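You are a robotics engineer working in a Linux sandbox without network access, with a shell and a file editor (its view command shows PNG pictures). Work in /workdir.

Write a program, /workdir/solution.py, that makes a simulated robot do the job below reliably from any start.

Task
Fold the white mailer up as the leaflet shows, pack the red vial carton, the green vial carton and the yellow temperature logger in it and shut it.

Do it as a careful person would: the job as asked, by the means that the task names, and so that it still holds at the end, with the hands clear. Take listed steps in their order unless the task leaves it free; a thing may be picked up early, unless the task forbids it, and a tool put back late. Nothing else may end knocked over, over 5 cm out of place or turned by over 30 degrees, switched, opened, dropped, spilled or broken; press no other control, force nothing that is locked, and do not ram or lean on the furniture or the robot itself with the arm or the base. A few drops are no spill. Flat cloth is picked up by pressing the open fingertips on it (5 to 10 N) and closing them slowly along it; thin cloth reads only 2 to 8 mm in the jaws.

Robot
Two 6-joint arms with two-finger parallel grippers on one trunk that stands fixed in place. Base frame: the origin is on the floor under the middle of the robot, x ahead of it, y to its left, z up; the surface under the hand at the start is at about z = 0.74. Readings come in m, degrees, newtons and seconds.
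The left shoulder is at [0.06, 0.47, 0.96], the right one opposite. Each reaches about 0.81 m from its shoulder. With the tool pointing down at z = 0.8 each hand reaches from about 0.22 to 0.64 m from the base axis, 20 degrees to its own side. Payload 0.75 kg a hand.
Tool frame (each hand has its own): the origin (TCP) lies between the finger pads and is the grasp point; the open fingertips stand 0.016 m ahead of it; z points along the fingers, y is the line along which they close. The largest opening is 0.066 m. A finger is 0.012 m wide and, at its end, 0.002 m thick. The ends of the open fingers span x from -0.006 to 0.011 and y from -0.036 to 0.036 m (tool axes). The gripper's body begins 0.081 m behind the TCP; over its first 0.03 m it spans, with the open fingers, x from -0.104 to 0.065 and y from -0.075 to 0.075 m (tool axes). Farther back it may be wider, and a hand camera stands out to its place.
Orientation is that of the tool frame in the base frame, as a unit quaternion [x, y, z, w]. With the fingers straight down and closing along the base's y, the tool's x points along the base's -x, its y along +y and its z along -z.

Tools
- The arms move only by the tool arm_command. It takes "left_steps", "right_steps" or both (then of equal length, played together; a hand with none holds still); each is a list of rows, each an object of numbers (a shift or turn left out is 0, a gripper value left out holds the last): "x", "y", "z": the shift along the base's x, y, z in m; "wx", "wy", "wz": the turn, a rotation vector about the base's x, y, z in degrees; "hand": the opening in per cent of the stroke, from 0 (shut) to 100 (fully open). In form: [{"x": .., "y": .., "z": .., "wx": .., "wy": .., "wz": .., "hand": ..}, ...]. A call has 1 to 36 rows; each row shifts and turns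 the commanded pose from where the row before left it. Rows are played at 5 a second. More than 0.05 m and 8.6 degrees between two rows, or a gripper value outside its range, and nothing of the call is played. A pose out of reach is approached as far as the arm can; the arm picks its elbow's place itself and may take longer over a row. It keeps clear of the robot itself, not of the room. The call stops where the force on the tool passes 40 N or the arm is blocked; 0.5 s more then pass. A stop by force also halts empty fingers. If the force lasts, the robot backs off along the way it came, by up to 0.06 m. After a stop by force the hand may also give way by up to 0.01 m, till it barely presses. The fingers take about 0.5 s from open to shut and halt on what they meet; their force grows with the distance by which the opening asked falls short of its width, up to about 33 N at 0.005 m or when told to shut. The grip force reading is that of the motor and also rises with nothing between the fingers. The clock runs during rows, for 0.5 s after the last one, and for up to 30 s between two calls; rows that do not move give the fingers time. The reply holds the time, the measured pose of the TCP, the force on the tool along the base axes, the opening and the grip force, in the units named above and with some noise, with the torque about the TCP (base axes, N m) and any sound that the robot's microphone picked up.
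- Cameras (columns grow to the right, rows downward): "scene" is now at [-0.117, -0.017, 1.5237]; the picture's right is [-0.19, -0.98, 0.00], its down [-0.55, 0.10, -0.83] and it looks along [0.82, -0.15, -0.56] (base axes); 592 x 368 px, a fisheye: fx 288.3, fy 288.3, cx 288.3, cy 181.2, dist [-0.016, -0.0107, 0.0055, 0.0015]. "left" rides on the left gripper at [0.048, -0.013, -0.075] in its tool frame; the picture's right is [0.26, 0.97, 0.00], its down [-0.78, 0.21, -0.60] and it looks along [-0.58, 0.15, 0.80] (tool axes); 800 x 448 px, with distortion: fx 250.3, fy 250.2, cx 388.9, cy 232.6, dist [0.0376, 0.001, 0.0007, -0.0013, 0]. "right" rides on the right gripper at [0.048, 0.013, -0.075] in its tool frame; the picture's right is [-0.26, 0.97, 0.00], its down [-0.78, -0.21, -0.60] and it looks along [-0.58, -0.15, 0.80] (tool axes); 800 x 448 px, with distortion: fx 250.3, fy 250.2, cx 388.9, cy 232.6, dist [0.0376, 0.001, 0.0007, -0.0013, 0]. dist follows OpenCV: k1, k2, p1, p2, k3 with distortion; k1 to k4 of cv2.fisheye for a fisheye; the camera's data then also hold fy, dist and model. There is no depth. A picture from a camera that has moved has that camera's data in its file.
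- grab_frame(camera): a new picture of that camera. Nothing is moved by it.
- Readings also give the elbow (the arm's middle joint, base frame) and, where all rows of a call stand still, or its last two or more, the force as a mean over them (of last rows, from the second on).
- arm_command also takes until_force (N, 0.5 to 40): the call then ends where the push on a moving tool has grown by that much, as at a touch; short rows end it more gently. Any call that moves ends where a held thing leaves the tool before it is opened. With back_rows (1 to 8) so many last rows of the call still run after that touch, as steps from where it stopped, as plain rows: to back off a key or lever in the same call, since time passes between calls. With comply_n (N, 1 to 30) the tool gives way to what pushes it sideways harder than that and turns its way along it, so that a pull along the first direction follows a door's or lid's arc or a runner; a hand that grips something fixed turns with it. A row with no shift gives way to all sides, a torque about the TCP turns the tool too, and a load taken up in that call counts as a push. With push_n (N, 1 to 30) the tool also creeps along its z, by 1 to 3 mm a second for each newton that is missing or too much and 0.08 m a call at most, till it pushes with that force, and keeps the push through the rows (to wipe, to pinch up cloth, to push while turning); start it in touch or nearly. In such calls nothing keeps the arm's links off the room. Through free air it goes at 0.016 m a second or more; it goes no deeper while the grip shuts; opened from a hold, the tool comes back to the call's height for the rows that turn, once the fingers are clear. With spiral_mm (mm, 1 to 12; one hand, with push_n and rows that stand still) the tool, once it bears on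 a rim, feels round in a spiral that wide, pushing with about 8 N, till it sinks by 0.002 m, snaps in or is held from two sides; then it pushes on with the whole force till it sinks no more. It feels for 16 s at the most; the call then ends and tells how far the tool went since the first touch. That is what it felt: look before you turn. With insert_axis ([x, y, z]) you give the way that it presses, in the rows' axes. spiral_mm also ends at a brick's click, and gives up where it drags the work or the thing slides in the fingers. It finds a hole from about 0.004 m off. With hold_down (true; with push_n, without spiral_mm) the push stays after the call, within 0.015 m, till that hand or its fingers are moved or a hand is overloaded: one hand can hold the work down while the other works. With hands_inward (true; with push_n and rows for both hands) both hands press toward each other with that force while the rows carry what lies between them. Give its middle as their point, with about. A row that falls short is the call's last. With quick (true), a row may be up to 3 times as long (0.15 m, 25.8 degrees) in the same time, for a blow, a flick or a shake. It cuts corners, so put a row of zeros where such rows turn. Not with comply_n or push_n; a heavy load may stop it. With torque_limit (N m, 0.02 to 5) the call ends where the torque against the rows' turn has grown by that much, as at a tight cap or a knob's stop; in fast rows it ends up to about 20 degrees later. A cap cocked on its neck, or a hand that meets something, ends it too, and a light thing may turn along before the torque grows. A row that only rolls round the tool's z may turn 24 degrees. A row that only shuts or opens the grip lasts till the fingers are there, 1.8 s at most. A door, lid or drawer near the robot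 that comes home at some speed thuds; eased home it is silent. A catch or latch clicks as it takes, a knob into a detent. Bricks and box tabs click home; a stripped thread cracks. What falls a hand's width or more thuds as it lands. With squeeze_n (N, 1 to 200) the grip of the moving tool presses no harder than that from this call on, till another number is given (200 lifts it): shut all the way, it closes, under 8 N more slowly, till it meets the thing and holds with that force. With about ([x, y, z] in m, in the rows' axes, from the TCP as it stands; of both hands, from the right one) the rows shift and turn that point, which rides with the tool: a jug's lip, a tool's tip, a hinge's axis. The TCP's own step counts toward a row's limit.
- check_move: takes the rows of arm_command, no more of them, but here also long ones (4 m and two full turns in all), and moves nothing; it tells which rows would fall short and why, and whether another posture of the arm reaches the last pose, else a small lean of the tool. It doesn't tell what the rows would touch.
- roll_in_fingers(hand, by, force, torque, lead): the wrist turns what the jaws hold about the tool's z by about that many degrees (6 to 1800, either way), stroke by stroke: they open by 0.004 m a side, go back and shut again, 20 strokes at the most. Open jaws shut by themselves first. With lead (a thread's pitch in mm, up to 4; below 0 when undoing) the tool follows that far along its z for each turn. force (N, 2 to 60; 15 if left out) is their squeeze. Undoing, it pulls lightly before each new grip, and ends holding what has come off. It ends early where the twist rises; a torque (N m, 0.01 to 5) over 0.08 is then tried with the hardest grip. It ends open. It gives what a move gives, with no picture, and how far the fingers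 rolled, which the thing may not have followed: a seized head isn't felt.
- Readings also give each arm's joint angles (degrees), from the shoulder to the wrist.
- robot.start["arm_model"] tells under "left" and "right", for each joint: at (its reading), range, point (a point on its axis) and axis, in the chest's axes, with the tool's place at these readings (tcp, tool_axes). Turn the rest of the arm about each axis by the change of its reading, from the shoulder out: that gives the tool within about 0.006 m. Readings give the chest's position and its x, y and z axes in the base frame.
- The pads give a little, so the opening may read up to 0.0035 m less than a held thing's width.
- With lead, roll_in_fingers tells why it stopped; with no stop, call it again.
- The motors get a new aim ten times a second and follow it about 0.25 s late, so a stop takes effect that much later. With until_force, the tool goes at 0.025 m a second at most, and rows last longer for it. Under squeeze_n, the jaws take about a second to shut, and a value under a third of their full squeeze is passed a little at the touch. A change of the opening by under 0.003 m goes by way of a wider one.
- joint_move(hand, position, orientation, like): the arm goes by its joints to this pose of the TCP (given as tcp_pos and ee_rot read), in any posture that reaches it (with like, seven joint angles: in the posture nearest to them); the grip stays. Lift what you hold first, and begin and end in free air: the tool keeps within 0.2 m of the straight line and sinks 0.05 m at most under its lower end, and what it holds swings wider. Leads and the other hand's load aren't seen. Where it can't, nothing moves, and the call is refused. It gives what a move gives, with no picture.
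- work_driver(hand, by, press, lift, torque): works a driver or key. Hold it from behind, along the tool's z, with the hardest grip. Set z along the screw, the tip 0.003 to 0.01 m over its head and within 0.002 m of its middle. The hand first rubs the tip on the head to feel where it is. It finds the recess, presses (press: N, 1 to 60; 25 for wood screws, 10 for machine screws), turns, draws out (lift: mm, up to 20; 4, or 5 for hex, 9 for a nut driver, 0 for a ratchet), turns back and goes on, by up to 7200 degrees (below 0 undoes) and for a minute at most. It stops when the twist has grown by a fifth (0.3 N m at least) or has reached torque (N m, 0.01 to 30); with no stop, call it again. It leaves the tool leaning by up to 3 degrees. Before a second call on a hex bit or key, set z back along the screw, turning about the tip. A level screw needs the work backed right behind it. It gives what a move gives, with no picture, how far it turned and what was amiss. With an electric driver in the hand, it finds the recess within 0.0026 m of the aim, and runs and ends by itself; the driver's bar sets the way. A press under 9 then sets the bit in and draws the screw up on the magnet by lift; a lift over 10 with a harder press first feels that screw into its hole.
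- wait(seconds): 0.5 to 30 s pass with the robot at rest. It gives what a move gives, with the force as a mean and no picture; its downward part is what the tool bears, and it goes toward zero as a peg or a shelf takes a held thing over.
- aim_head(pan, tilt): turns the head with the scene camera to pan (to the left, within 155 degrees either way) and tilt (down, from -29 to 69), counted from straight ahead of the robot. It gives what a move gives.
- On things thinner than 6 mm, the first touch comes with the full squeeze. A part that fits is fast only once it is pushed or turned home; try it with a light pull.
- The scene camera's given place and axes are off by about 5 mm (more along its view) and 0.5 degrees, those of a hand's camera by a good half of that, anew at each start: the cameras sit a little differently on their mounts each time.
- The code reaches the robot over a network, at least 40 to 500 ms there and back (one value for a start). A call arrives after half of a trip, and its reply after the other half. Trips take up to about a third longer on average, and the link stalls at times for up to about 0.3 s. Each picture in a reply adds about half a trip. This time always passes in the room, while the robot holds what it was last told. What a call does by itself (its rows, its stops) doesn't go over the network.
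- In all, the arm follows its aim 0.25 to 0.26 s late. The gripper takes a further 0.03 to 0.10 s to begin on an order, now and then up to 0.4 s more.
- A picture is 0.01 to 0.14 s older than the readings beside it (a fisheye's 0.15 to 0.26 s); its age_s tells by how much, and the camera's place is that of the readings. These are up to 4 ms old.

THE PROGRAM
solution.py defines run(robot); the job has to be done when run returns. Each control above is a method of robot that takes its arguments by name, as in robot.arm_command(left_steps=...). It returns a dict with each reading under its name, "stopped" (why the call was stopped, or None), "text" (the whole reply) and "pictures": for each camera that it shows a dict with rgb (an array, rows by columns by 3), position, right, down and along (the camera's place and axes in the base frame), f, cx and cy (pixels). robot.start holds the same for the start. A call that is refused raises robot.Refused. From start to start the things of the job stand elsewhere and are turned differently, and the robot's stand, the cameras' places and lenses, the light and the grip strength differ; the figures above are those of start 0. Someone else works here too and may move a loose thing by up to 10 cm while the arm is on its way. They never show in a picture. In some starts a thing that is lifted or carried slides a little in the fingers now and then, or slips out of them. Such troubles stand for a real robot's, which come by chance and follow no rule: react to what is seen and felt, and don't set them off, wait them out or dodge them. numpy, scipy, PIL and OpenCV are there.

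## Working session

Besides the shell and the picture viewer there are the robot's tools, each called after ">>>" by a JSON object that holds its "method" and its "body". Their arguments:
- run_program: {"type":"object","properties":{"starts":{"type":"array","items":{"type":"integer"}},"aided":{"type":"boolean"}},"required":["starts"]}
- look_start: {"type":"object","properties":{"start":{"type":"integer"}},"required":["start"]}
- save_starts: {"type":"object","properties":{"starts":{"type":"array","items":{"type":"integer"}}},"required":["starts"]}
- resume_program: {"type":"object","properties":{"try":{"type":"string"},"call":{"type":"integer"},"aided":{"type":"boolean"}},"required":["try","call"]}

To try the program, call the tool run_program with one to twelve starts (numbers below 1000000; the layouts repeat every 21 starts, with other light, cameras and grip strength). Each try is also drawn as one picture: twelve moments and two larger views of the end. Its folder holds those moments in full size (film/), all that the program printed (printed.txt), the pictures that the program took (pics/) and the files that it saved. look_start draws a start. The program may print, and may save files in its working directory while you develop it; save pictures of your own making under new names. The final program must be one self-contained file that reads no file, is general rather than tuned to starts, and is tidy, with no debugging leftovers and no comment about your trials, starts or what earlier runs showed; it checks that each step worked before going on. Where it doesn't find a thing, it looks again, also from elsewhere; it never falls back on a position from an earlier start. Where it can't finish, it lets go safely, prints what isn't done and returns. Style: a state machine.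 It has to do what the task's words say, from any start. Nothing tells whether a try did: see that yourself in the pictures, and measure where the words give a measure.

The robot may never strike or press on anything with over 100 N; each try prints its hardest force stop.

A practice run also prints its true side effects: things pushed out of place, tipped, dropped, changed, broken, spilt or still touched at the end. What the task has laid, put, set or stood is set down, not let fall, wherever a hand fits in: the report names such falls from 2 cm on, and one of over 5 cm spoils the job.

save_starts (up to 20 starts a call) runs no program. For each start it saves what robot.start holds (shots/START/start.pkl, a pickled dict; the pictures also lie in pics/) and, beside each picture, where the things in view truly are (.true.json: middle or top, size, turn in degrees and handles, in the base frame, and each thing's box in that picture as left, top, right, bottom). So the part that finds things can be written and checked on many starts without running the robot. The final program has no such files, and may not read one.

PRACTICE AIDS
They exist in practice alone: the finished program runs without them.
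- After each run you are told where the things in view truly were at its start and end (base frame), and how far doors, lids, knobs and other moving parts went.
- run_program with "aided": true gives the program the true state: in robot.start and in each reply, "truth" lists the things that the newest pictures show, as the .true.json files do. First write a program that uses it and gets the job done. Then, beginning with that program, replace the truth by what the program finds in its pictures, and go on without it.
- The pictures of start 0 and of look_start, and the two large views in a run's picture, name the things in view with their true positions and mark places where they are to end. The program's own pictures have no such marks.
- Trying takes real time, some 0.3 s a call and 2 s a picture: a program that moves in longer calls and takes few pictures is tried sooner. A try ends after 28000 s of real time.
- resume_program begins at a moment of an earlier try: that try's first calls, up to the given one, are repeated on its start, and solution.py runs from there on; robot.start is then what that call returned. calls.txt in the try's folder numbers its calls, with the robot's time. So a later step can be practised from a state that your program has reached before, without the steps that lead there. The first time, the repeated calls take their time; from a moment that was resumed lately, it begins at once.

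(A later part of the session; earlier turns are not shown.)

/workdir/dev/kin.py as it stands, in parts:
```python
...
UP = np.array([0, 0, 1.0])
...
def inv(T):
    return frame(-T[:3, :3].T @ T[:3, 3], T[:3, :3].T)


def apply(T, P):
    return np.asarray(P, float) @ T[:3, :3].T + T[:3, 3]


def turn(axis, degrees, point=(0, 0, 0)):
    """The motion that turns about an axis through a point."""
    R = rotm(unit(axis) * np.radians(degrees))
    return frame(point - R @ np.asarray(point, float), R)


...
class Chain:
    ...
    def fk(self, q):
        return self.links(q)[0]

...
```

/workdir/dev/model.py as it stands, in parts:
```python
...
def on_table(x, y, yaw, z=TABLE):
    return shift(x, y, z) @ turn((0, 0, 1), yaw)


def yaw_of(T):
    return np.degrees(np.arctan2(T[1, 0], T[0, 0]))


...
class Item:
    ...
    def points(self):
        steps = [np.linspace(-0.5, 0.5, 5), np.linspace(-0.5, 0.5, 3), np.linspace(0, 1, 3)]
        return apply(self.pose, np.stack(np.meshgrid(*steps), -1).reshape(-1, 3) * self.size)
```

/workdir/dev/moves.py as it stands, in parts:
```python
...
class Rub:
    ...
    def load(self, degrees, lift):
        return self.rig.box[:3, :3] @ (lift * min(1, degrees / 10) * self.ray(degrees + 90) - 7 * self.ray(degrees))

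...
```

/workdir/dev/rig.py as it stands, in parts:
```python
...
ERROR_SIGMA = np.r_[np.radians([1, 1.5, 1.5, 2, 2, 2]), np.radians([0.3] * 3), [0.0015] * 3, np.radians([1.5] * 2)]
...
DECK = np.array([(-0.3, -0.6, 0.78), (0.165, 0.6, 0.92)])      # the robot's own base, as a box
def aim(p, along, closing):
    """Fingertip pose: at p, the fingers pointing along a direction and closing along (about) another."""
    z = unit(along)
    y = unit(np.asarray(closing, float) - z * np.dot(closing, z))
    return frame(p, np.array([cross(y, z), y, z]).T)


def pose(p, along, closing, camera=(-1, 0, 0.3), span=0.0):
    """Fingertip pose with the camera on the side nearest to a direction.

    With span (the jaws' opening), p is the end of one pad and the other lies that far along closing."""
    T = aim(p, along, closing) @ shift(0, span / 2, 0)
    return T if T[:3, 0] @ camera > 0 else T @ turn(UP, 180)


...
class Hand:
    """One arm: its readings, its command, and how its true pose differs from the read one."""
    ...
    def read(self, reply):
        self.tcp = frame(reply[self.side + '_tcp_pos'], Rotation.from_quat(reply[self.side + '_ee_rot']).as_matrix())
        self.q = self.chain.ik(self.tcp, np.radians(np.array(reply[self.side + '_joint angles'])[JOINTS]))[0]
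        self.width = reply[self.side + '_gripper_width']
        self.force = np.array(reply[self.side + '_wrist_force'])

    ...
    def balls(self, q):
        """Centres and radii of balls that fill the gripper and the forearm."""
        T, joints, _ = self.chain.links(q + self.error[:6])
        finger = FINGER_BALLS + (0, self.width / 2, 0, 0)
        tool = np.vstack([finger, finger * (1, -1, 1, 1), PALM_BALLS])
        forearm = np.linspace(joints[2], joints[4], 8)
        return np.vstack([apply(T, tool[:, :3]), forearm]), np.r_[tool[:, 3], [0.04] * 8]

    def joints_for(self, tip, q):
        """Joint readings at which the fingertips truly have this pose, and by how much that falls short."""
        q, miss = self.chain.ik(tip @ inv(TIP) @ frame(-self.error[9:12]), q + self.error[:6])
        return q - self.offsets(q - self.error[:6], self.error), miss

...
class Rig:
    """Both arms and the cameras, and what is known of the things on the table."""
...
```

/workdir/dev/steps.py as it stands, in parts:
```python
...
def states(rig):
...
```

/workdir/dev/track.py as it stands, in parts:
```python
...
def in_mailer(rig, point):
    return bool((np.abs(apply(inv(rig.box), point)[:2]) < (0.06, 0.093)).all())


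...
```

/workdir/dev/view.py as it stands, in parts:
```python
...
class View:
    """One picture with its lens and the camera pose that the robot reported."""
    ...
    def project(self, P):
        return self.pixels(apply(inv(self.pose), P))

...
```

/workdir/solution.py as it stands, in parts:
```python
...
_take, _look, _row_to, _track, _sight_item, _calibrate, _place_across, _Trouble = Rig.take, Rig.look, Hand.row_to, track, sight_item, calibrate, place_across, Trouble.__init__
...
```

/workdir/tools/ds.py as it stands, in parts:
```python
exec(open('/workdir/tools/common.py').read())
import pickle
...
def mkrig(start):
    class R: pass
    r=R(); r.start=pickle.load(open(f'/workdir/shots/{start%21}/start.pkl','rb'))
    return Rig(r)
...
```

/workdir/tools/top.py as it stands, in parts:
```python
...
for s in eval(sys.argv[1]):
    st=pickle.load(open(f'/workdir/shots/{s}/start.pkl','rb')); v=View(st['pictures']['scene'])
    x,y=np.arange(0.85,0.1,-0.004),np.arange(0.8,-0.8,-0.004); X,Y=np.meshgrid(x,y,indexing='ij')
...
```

View /workdir/runs/083_start5/film.png

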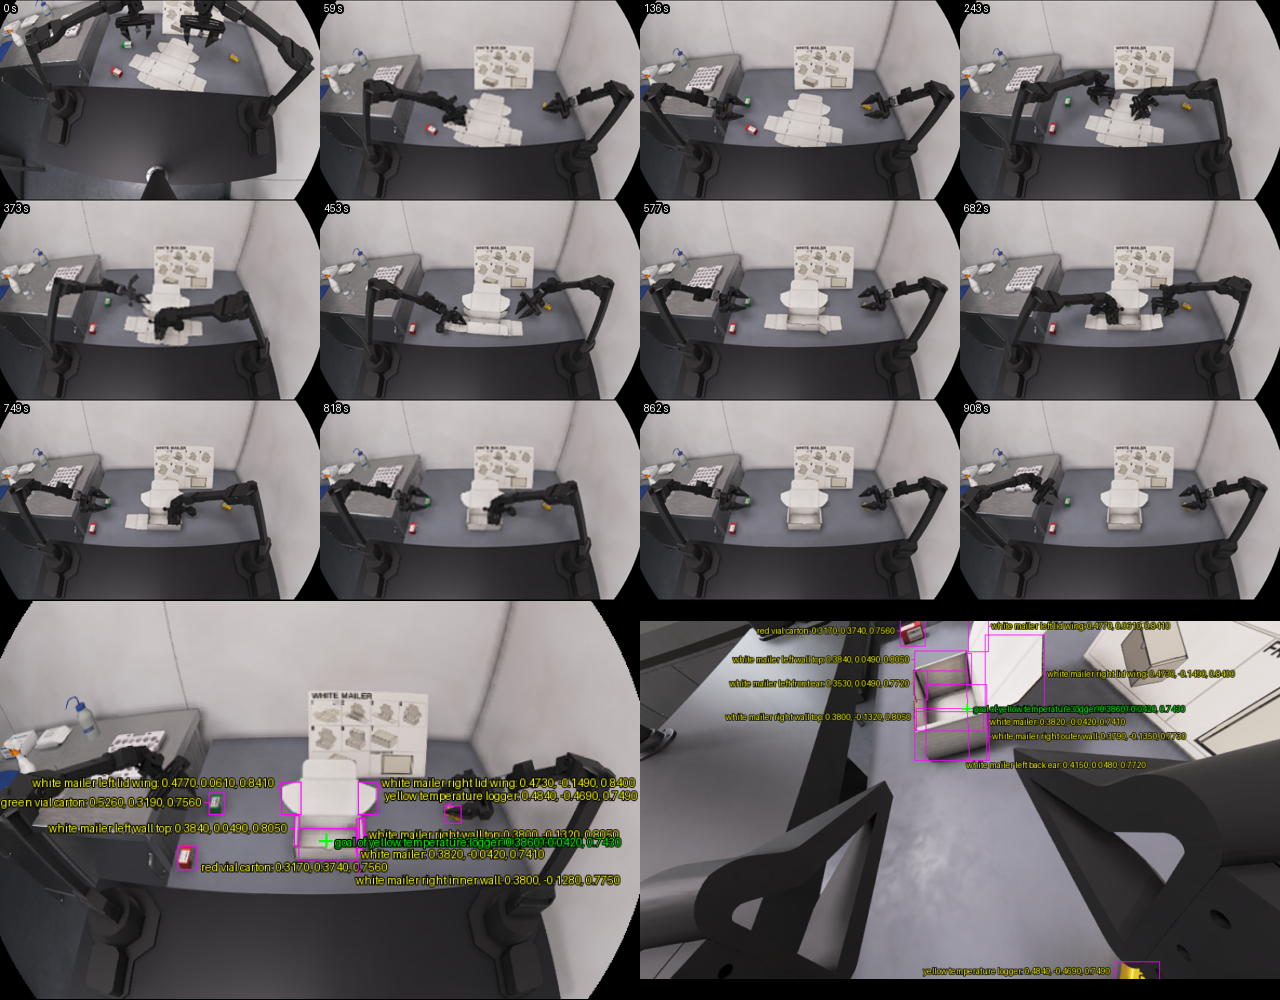

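```bash
cd /workdir; cat tools/common.py | head -40; cat dev/view.py | head -120; ls shots/5 shots/5/pics; python3 -c "
import pickle;d=pickle.load(open('shots/5/start.pkl','rb'));print(d['head pan, tilt'] if 'head pan, tilt' in d else d.keys())"
```

```text
import sys,pickle,json,os
for f in open('/workdir/dev/parts.txt').read().split(): exec(compile(open(f'/workdir/dev/{f}.py').read(),f,'exec'))
np.set_printoptions(suppress=True,precision=2,linewidth=200)


# ---------------------------------------------------------------- pictures

class View:
    """One picture with its lens and the camera pose that the robot reported."""

    def __init__(self, pic):
        self.rgb = np.asarray(pic['rgb'])
        self.height, self.width = self.rgb.shape[:2]
        axes = np.array([pic['right'], pic['down'], pic['along']], float).T
        self.reported = frame(pic['position'], Rotation.from_matrix(axes).as_matrix())
        self.pose = self.reported
        self.focal = np.array([pic['f'], pic.get('fy', pic['f'])], float)
        self.centre = np.array([pic['cx'], pic['cy']], float)
        self.dist = np.r_[pic.get('dist', []), np.zeros(5)][:5]
        self.fisheye = pic.get('model') == 'fisheye'
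        self.develop()

    def develop(self):
        """Card is lighter than the table where it is lit, and warmer in colour where it is not."""
        rgb = gaussian_filter(self.rgb.astype(np.float32), (0.7, 0.7, 0))
        self.pale, self.bright = rgb.min(2), rgb.max(2)
        self.light = np.log(rgb.mean(2) + 8)
        self.card = self.light + 6 * np.log((rgb[..., 0] + rgb[..., 1] + 16) / (2 * rgb[..., 2] + 16))

    def pixels(self, X):
        """Pixels of points given in the camera's frame."""
        z = np.maximum(X[..., 2], 1e-3)
        x, y, k = X[..., 0] / z, X[..., 1] / z, self.dist
        r2 = x * x + y * y
        if self.fisheye:
            r = np.sqrt(r2) + 1e-12
            t = np.arctan(r)
            s = t * (1 + k[0] * t ** 2 + k[1] * t ** 4 + k[2] * t ** 6 + k[3] * t ** 8) / r
            xd, yd = x * s, y * s
        else:
            r2 = np.minimum(r2, 20)
            s = 1 + k[0] * r2 + k[1] * r2 ** 2 + k[4] * r2 ** 3
            xd = x * s + 2 * k[2] * x * y + k[3] * (r2 + 2 * x * x)
            yd = y * s + k[2] * (r2 + 2 * y * y) + 2 * k[3] * x * y
        return np.stack([xd, yd], -1) * self.focal + self.centre

    def project(self, P):
        return self.pixels(apply(inv(self.pose), P))

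    def inside(self, px, margin=3):
        return ((px[..., 0] > margin) & (px[..., 0] < self.width - 1 - margin)
                & (px[..., 1] > margin) & (px[..., 1] < self.height - 1 - margin))

    def rays(self, px):
        """Base-frame directions of pixels."""
        px = np.asarray(px, float).reshape(-1, 1, 2)
        K = np.array([[self.focal[0], 0, self.centre[0]], [0, self.focal[1], self.centre[1]], [0, 0, 1]])
        if self.fisheye:
            xy = cv2.fisheye.undistortPoints(px, K, self.dist[:4].copy())
        else:
            xy = cv2.undistortPoints(px, K, self.dist)
        return np.c_[xy.reshape(-1, 2), np.ones(len(px))] @ self.pose[:3, :3].T

    def on_plane(self, px, z):
        d = self.rays(px)
        return self.pose[:3, 3] + d * ((z - self.pose[2, 3]) / np.minimum(d[:, 2], -1e-3))[:, None]

    def sample(self, image, px):
        return map_coordinates(image, [px[..., 1], px[..., 0]], order=1, mode='nearest')

    def normals(self, X, tangent, outward):
        """Pixels of edge points (camera frame) and the edges' outward normals in the picture."""
        px = self.pixels(X)
        t = self.pixels(X + 1e-3 * tangent) - px
        n = np.c_[t[:, 1], -t[:, 0]] / (np.linalg.norm(t, axis=1)[:, None] + 1e-9)
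        side = ((self.pixels(X + 1e-3 * outward) - px) * n).sum(1)
        return px, n * np.where(side < 0, -1, 1)[:, None]

    def find_steps(self, image, px, n, reach, least, floor=None):
        """Along each normal, the strongest fall of the image (not to below floor): offsets, and which were found."""
        s = np.arange(-reach - 2, reach + 2.1, 0.5)
        line = self.sample(image, px[:, None] + n[:, None] * s[None, :, None])
        fall = line[:, :-4] - line[:, 4:]
        if floor is not None:
            fall = np.where(np.c_[line[:, 8:], np.repeat(line[:, -1:], 4, 1)] > floor, fall, 0)
        k = np.clip(np.argmax(fall, 1), 1, fall.shape[1] - 2)
        i = np.arange(len(k))
        bend = fall[i, k - 1] - 2 * fall[i, k] + fall[i, k + 1]
        fine = 0.25 * (fall[i, k - 1] - fall[i, k + 1]) / np.where(bend < -1e-6, bend, -1e9)
        offset = s[2:-2][k] + np.clip(fine, -0.5, 0.5)
        return offset, (fall[i, k] > least) & (np.abs(offset) < reach) & self.inside(px)


def sample_edges(segments, spacing):
    """Points, tangents and outward normals along (start, end, outward) segments."""
    P, T, N = [], [], []
    for a, b, out in segments:
        a, b = np.asarray(a, float), np.asarray(b, float)
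        n = max(1, int(np.linalg.norm(b - a) / spacing))
        for t in (np.arange(n) + 0.5) / n:
            P.append(a + t * (b - a))
            T.append(unit(b - a))
            N.append(out)
    return np.array(P), np.array(T), np.array(N, float)


def nudged(T, d):
    """A pose shifted by d[:3] and turned by d[3:] about its own origin, along the outer axes."""
    return frame(T[:3, 3] + d[:3], rotm(d[3:]) @ T[:3, :3])


def fit_camera(view, pose, edges, image, reaches, sigma, least, floor=None):
    """Camera pose (in the edges' frame) that lays the model's edges on the picture's.

    Returns the pose, its information matrix, and the number of edge points that agree."""
    P, T, N = edges
    start, prior = pose, np.diag(1 / np.repeat(sigma, 3) ** 2)
    for reach in reaches:
        R = pose[:3, :3]
        X = apply(inv(pose), P)
        px, n = view.normals(X, T @ R, N @ R)
        offset, ok = view.find_steps(image, px, n, reach, least, floor)
        ok &= X[:, 2] > 0.02
shots/5:
pics
start.pkl

shots/5/pics:
000_left.json
000_left.png
000_left.true.json
000_right.json
000_right.png
000_right.true.json
000_scene.json
000_scene.png
000_scene.true.json
[3.5, 66.9]
```

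```bash
cd /workdir; cat > /tmp/a.py <<'E'
exec(open('/workdir/tools/common.py').read())
ims=[]
for s in range(21):
    d=pickle.load(open(f'shots/{s}/start.pkl','rb'))
    v=View(d['pictures']['scene'])
    im=v.rgb.copy()
    for y,c in ((0.4,(255,0,0)),(0.5,(0,255,0)),(-0.55,(255,0,0)),(-0.65,(0,255,0))):
        px=v.project(np.array([(x,y,0.74) for x in np.arange(0.2,0.8,0.03)]))
        for p in px: cv2.circle(im,tuple(int(round(a)) for a in p),1,c,-1)
    cv2.putText(im,str(s),(5,20),0,0.7,(255,255,0),2)
    ims.append(im)
for k in range(2):
    part=ims[k*12:k*12+12]
    while len(part)<12: part.append(0*ims[0])
    cv2.imwrite(f'v/b{k}.png',np.vstack([np.hstack(part[i*3:i*3+3]) for i in range(4)])[...,::-1])
E
python3 /tmp/a.py
```

```text
(no output)
```

View /workdir/v/b0.png

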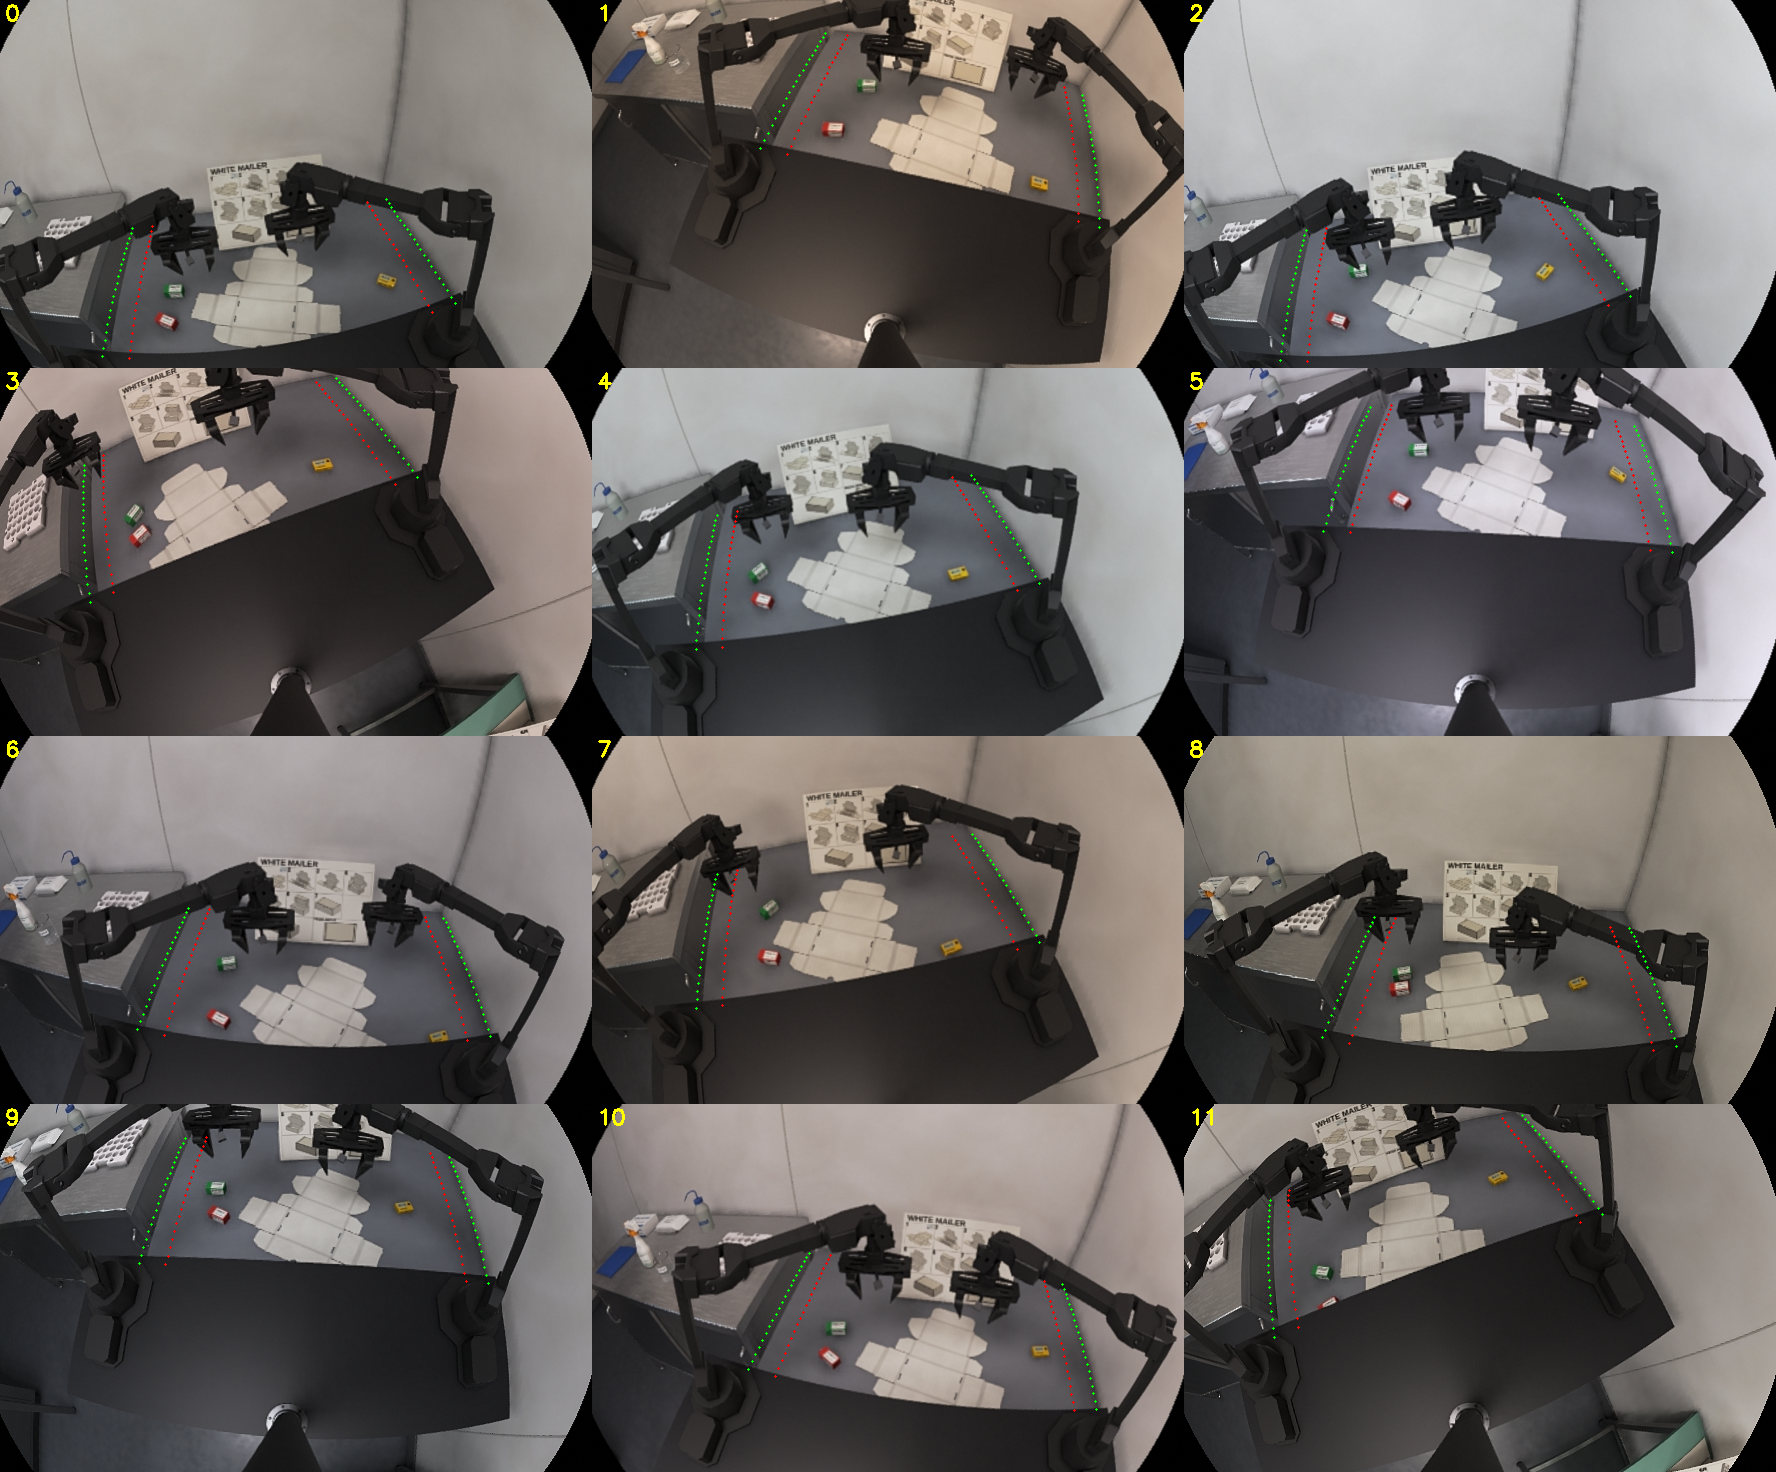

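View /workdir/v/b1.png

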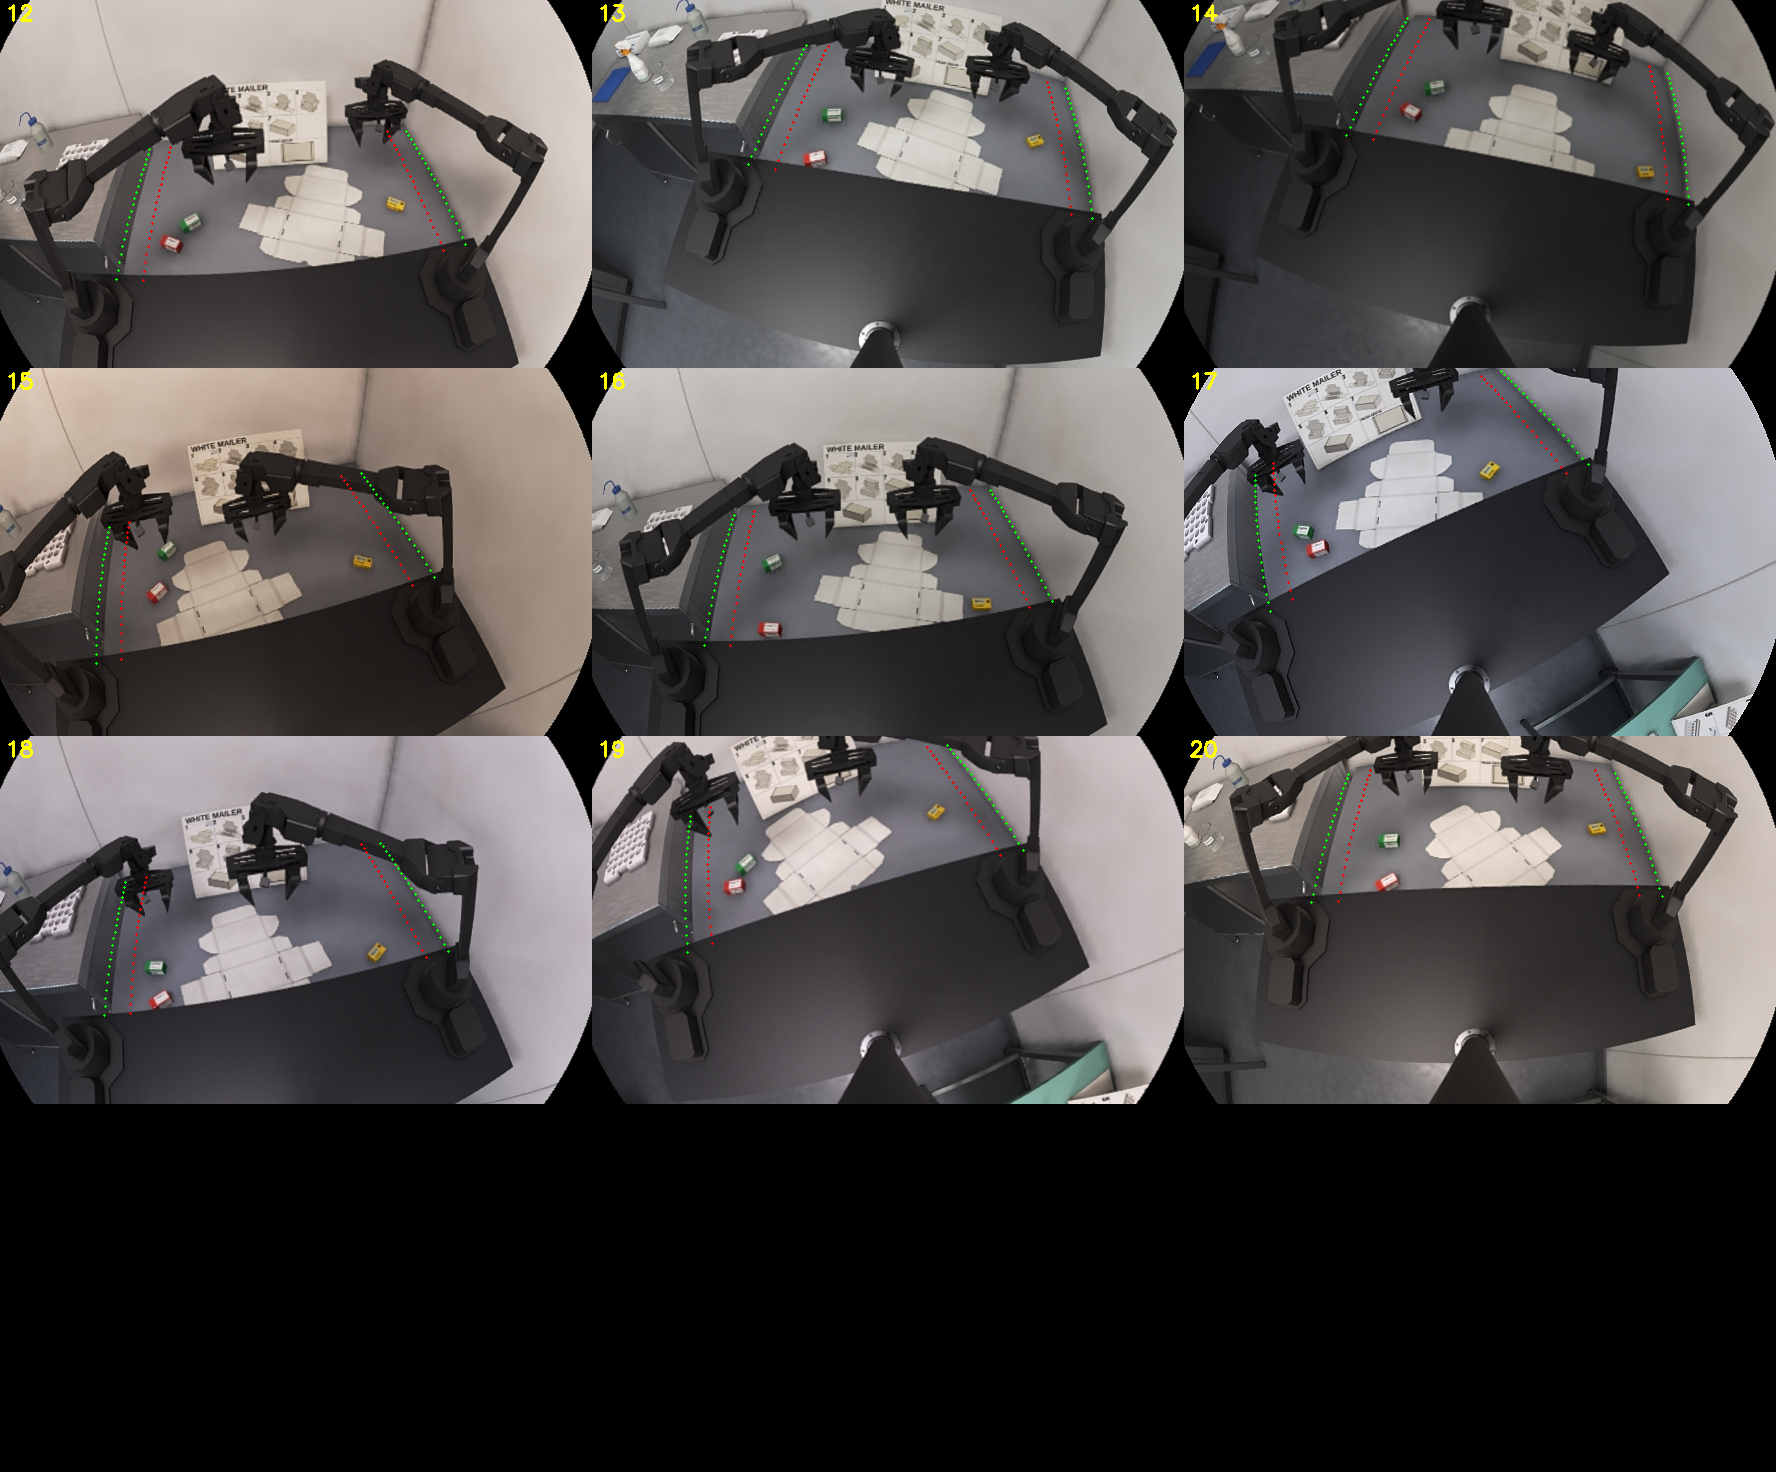

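```bash
cd /workdir; cat > /tmp/a.py <<'E'
exec(open('/workdir/tools/common.py').read())
ims=[]
for s in (5,15,20,7):
    d=pickle.load(open(f'shots/{s}/start.pkl','rb'))
    v=View(d['pictures']['scene'])
    K=4
    im=cv2.resize(v.rgb,None,fx=K,fy=K,interpolation=cv2.INTER_CUBIC)
    im=np.uint8(np.clip(255*(im/255.)**0.7,0,255))
    for y,z,c in ((0.44,0.74,(255,0,0)),(0.48,0.74,(0,255,0)),(0.44,0.9,(255,0,255)),(0.48,0.9,(0,255,255))):
        px=v.project(np.array([(x,y,z) for x in np.arange(0.2,0.81,0.05)]))
        for p in px: cv2.circle(im,tuple(int(round(a*K+1.5)) for a in p),2,c,-1)
    c=v.project(np.array([(0.42,0.5,0.82)]))[0]*K
    x0=int(np.clip(c[0]-400,0,im.shape[1]-800)); y0=int(np.clip(c[1]-350,0,im.shape[0]-700))
    ims.append(im[y0:y0+700,x0:x0+800])
cv2.imwrite(f'v/a.png',np.vstack([np.hstack(ims[:2]),np.hstack(ims[2:])])[...,::-1])
E
python3 /tmp/a.py; cat tools/ds.py; grep -n "^53[5-7] \|^11[01] " runs/083_start5/calls.txt | cut -c1-500
```

```text
exec(open('/workdir/tools/common.py').read())
import pickle
def load(run):
    return pickle.load(open(f'/workdir/runs/{run}/log.pkl','rb'))
def mkrig(start):
    class R: pass
    r=R(); r.start=pickle.load(open(f'/workdir/shots/{start%21}/start.pkl','rb'))
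    return Rig(r)
def unpack(rig,d):
    v=object.__new__(View); v.__dict__.update(d)
    v.rgb=cv2.imdecode(d['png'],1)
    v.develop()
    v.hand=rig.hands[d['side']] if d['side'] else None
    for s,(q,w,e) in d['balls'].items():
        h=rig.hands[s]; h.q,h.width,h.error=q,w,e
    return v
def setup(rig,e):
    rig.box,rig.angles,rig.board=e['box'],dict(e['angles']),e['board']
    for it,(p,k) in zip(rig.items,e['items']): it.pose,it.packed=p,k
    return [unpack(rig,d) for d in e['views']]
def sheet(ims,cols,path='/workdir/v/a.png'):
    h=max(i.shape[0] for i in ims); w=max(i.shape[1] for i in ims)
    rows=-(-len(ims)//cols); out=np.zeros((rows*h,cols*w,3),np.uint8)
    for k,i in enumerate(ims): out[k//cols*h:k//cols*h+i.shape[0],k%cols*w:k%cols*w+i.shape[1]]=i
    cv2.imwrite(path,out[...,::-1])
110:110 153.8 s arm_command
111:111 155.2 s arm_command
535:535 829.7 s grab_frame
536:536 831.5 s arm_command
537:537 834.0 s joint_move
```

View /workdir/v/a.png

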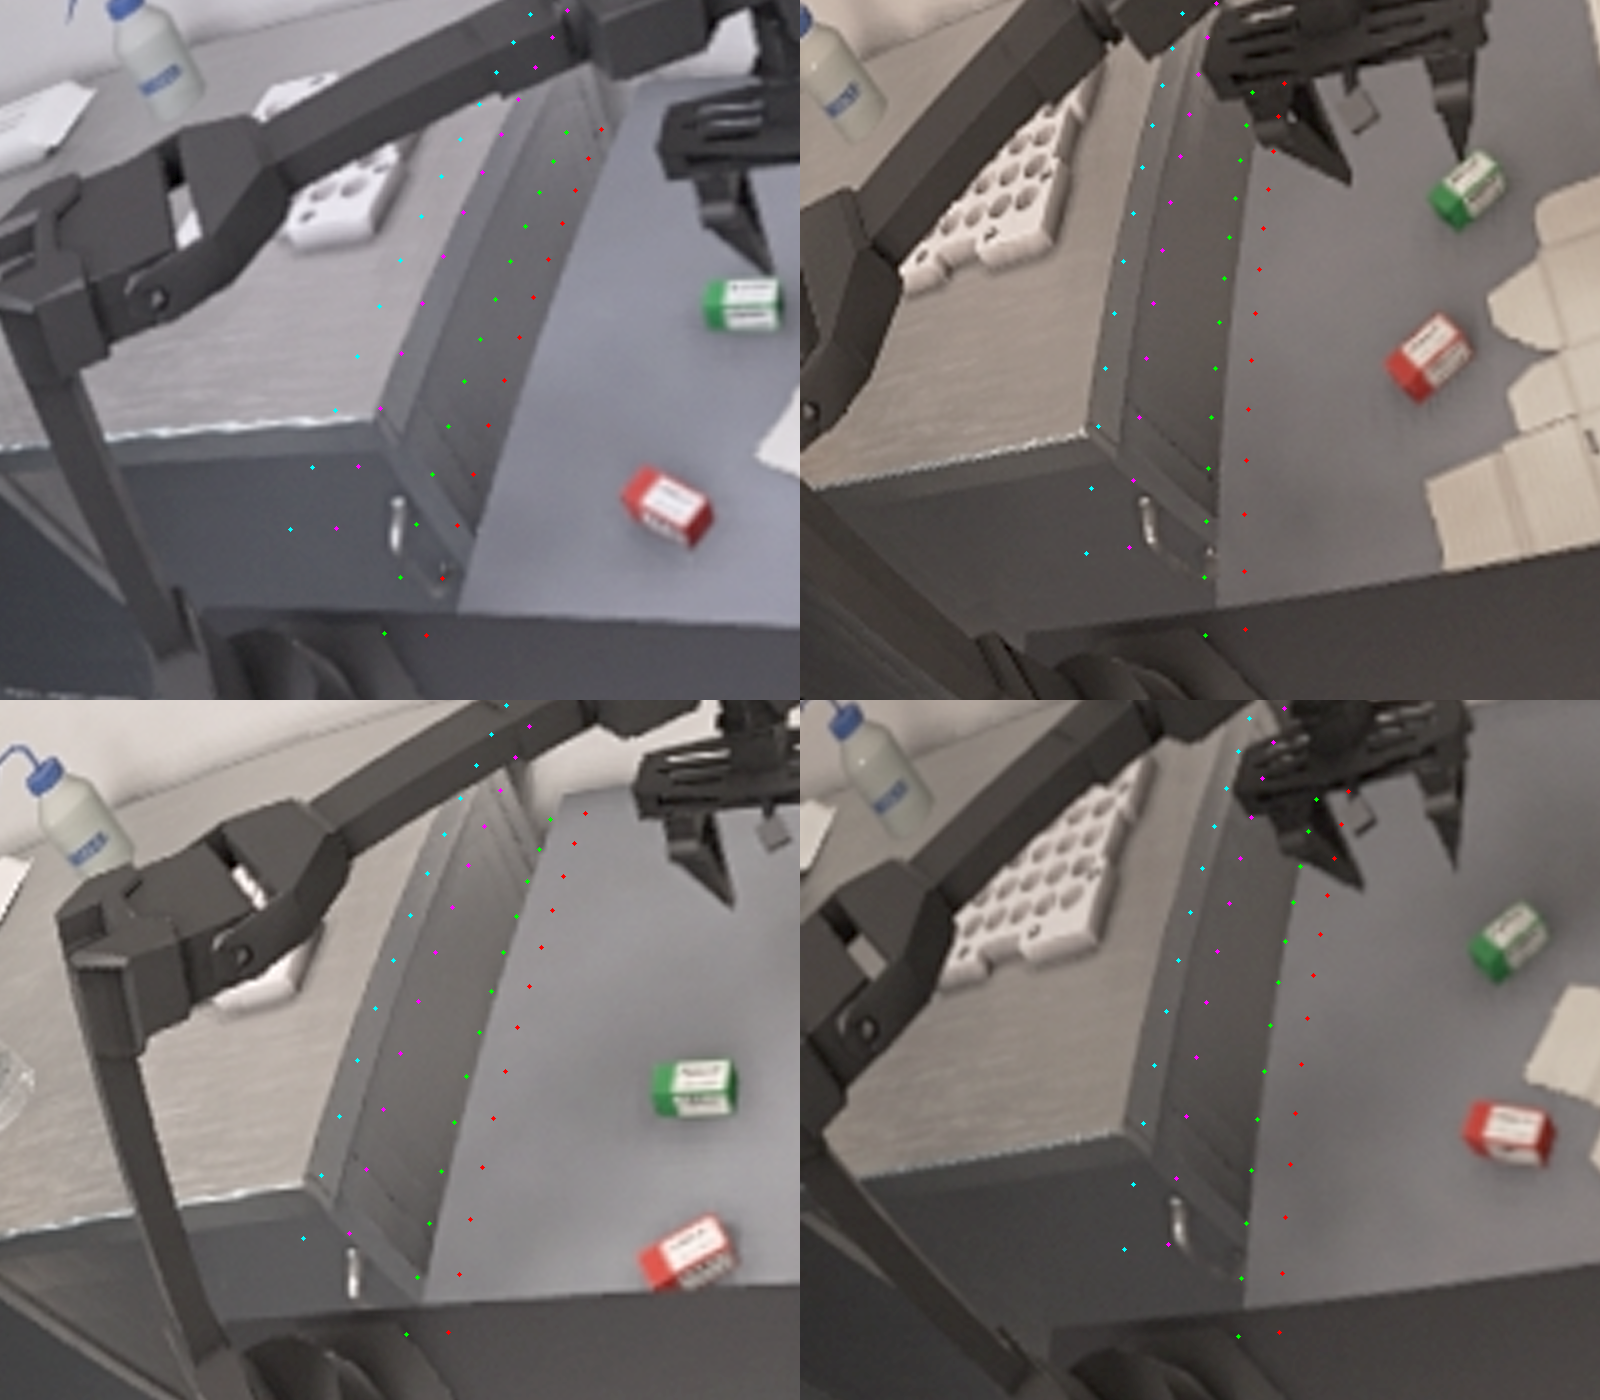

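```bash
cd /workdir
cat > tools/dry.py <<'E'
exec(open('/workdir/tools/ds.py').read())
import collections, time
BEN=np.array([(0.28,0.44,0.5),(0.95,1.2,0.90)])
REC=collections.defaultdict(lambda:9.0); CUR=['']; COUNT=[0]
def where():
    f,names=sys._getframe(2),[]
    while f:
        if f.f_code.co_name not in ('play','move','stroke','follow','command','jump','go','work','run','<module>','rec','dry','settle','grip'): names.append(f.f_code.co_name)
        f=f.f_back
    return '/'.join(names[:2][::-1])
def rec(rig,h,q):
    c,r=h.balls(q); w=where()
    out={'bench':(np.linalg.norm(c-np.clip(c,*BEN),axis=1)-r).min(),'deck':(np.linalg.norm(c-np.clip(c,*DECK),axis=1)-r).min(),'wall':(c[:,1]+0.615-r).min()}
    pts=[i.points() for i in rig.items if i.pose is not None and not i.packed and not (getattr(rig,'target',None) is i)]
    if pts: out['item']=(cKDTree(np.vstack(pts)).query(c)[0]-r).min()
    for k,v in out.items():
        key=(k,CUR[0],w,h.side[0]); REC[key]=min(REC[key],v)
def setq(h,q): h.q=h.goal=q; h.tcp=h.command=h.chain.fk(q)
def jump(rig,h,q,halvings=3):
    COUNT[0]+=1
    for p in np.linspace(h.q,q,12): rec(rig,h,p)
    setq(h,q); h.lead=0*q; h.push=np.zeros(3)
GOALS=collections.defaultdict(list); _row_to=Hand.row_to
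def row_to(h,goal,lead): GOALS[h].append(goal); return _row_to(h,goal,lead)
Hand.row_to=row_to
def play(rig,rows,**o):
    COUNT[0]+=1
    for h in rows:
        for q in GOALS.pop(h,[]): rec(rig,h,q)
        setq(h,h.goal); h.width=max(h.opening,0.002)
    rig.heard='click'
Rig.jump,Rig.play=jump,play
Rig.look=lambda rig,h=None:None
def locate(rig,*h,loose=()): pass
def notice(rig,i,v): return True
def sight_item(rig,i,h): return True
def check_load(rig): pass
def place_across(rig,i,v): return 1000*apply(inv(rig.box),i.pose[:3,3])[1] if in_mailer(rig,i.pose[:3,3]) else None
_carry,_rub=carry,rub_side
def carry(rig,h,i,way,*a,**k):
    rig.target=i; _carry(rig,h,i,way,*a,**k); rig.target=None
    if not in_mailer(rig,i.pose[:3,3]): CARR.append(f'{i.name[0]}>{i.pose[0,3]:.2f},{i.pose[1,3]:.2f},{yaw_of(i.pose):.0f}')
def rub_side(rig,h): _rub(rig,h); rig.angles[h.side+' outer']=8
CARR=[]
def dry(s,jitter=0,seed=0):
    rig=mkrig(s); T={}
    R=np.random.default_rng(seed)
    for c in ('scene','left','right'):
        t=json.load(open(f'/workdir/shots/{s%21}/pics/000_{c}.true.json')); t=t if isinstance(t,list) else t['things']
        T.update({x['name']:x for x in t})
    M=T['white mailer']; rig.box=on_table(*M['centre'][:2],M['yaw']+90); rig.board=0.64
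    if abs(yaw_of(rig.box))>90: rig.box=rig.box@turn(UP,180)
    for i in rig.items: i.pose=on_table(*(T[i.name]['centre'][:2]+R.uniform(-1,1,2)*jitter),T[i.name]['yaw']+(jitter>0)*R.uniform(-90,90))
    for h in rig.hands.values():
        h.error=R.normal(0,1,len(ERROR_SIGMA))*ERROR_SIGMA*0.7
        setq(h,h.joints_for(aim(np.maximum(rig.box[:3,3],(0.3,-1,0))+(0,h.sign*0.22,0.14),(0,-h.sign*0.5,-1),(0,1,0)),h.q)[0])
    CARR.clear(); COUNT[0]=0
    for name,step,*a in states(rig)[1:]:
        CUR[0]=name
        try: step(rig,*a)
        except Trouble as t: print(s,'TROUBLE',name,t); break
    return rig
if __name__=='__main__':
    starts=range(21) if sys.argv[1]=='all' else [int(x) for x in sys.argv[1].split(',')]
    jit=float(sys.argv[2]) if len(sys.argv)>2 else 0
    ALL={}
    for s in starts:
        REC.clear(); t=time.time(); dry(s,jit,s)
        print(s,f'{time.time()-t:.0f}s',COUNT[0],' '.join(CARR),flush=True)
        for k,v in REC.items():
            if v<ALL.get(k,(9,))[0]: ALL[k]=(v,s)
    for k,(v,s) in sorted(ALL.items()):
        if v<(0.015 if k[0]!='deck' else 0.0): print(k,f'{v*1e3:.0f} @{s}')
E
time python3 tools/dry.py 0,5
```

```text
0 TROUBLE logger the right hand cannot reach the yellow temperature logger
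0 10s 381 y>0.32,-0.46,0 g>0.53,0.32,0 r>0.32,0.38,0
5 12s 439 g>0.53,0.32,0 r>0.32,0.38,0
('bench', 'back wall', 'carry/carry', 'l') -27 @5
('bench', 'back wall', 'carry/pick_up', 'l') 10 @0
('bench', 'back wall', 'carry/set_free', 'l') -27 @5
('bench', 'back wall', 'come/travel', 'l') -10 @0
('bench', 'back wall', 'pick_up/travel', 'l') -12 @0
('bench', 'back wall', 'watch/travel', 'l') -11 @0
('bench', 'front wall', 'come/travel', 'l') -10 @0
('bench', 'front wall', 'watch/travel', 'l') -10 @0
('bench', 'green carton', 'pick_up/travel', 'l') -37 @5
('bench', 'green carton', 'watch/travel', 'l') -37 @5
('bench', 'left ears', 'bring/travel', 'l') -10 @0
('bench', 'left ears', 'watch/travel', 'l') -10 @0
('bench', 'left ears', 'wrap/travel', 'l') -10 @0
('bench', 'left side', 'come/travel', 'l') -10 @0
('bench', 'left side', 'watch/travel', 'l') -10 @0
('bench', 'left wing', 'fold_wing/wrap', 'l') -8 @0
('bench', 'left wing', 'watch/travel', 'l') -42 @0
('bench', 'left wing', 'wrap/travel', 'l') -40 @5
('bench', 'lid back', 'bend_lid_back/travel', 'l') -10 @0
('bench', 'lid back', 'bring/travel', 'l') -10 @0
('bench', 'lid back', 'watch/travel', 'l') -10 @0
('bench', 'red carton', 'carry/carry', 'l') -27 @5
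('bench', 'red carton', 'carry/pick_up', 'l') -27 @5
('bench', 'red carton', 'pick_up/travel', 'l') -38 @5
('bench', 'red carton', 'watch/travel', 'l') -37 @5
('bench', 'right ears', 'lower/travel', 'l') -10 @0
('bench', 'right side', 'lower/travel', 'l') -10 @0
('bench', 'right side', 'watch/travel', 'l') -10 @0
('bench', 'right wing', 'lower/travel', 'l') -39 @0
('bench', 'set sides', 'bring/travel', 'l') -10 @0
('bench', 'set sides', 'watch/travel', 'l') -41 @0
('bench', 'shut', 'back_up/travel', 'l') -37 @5
('bench', 'shut', 'hold_ridge/travel', 'l') -39 @5
('bench', 'shut', 'watch/travel', 'l') -41 @5
('deck', 'front wall', 'raise_wall/press_wall', 'r') -10 @5
('deck', 'front wall', 'watch/travel', 'r') -10 @5
('item', 'left wing', 'wrap/travel', 'l') 14 @5
real	0m23.195s
user	0m23.225s
sys	0m0.079s
```

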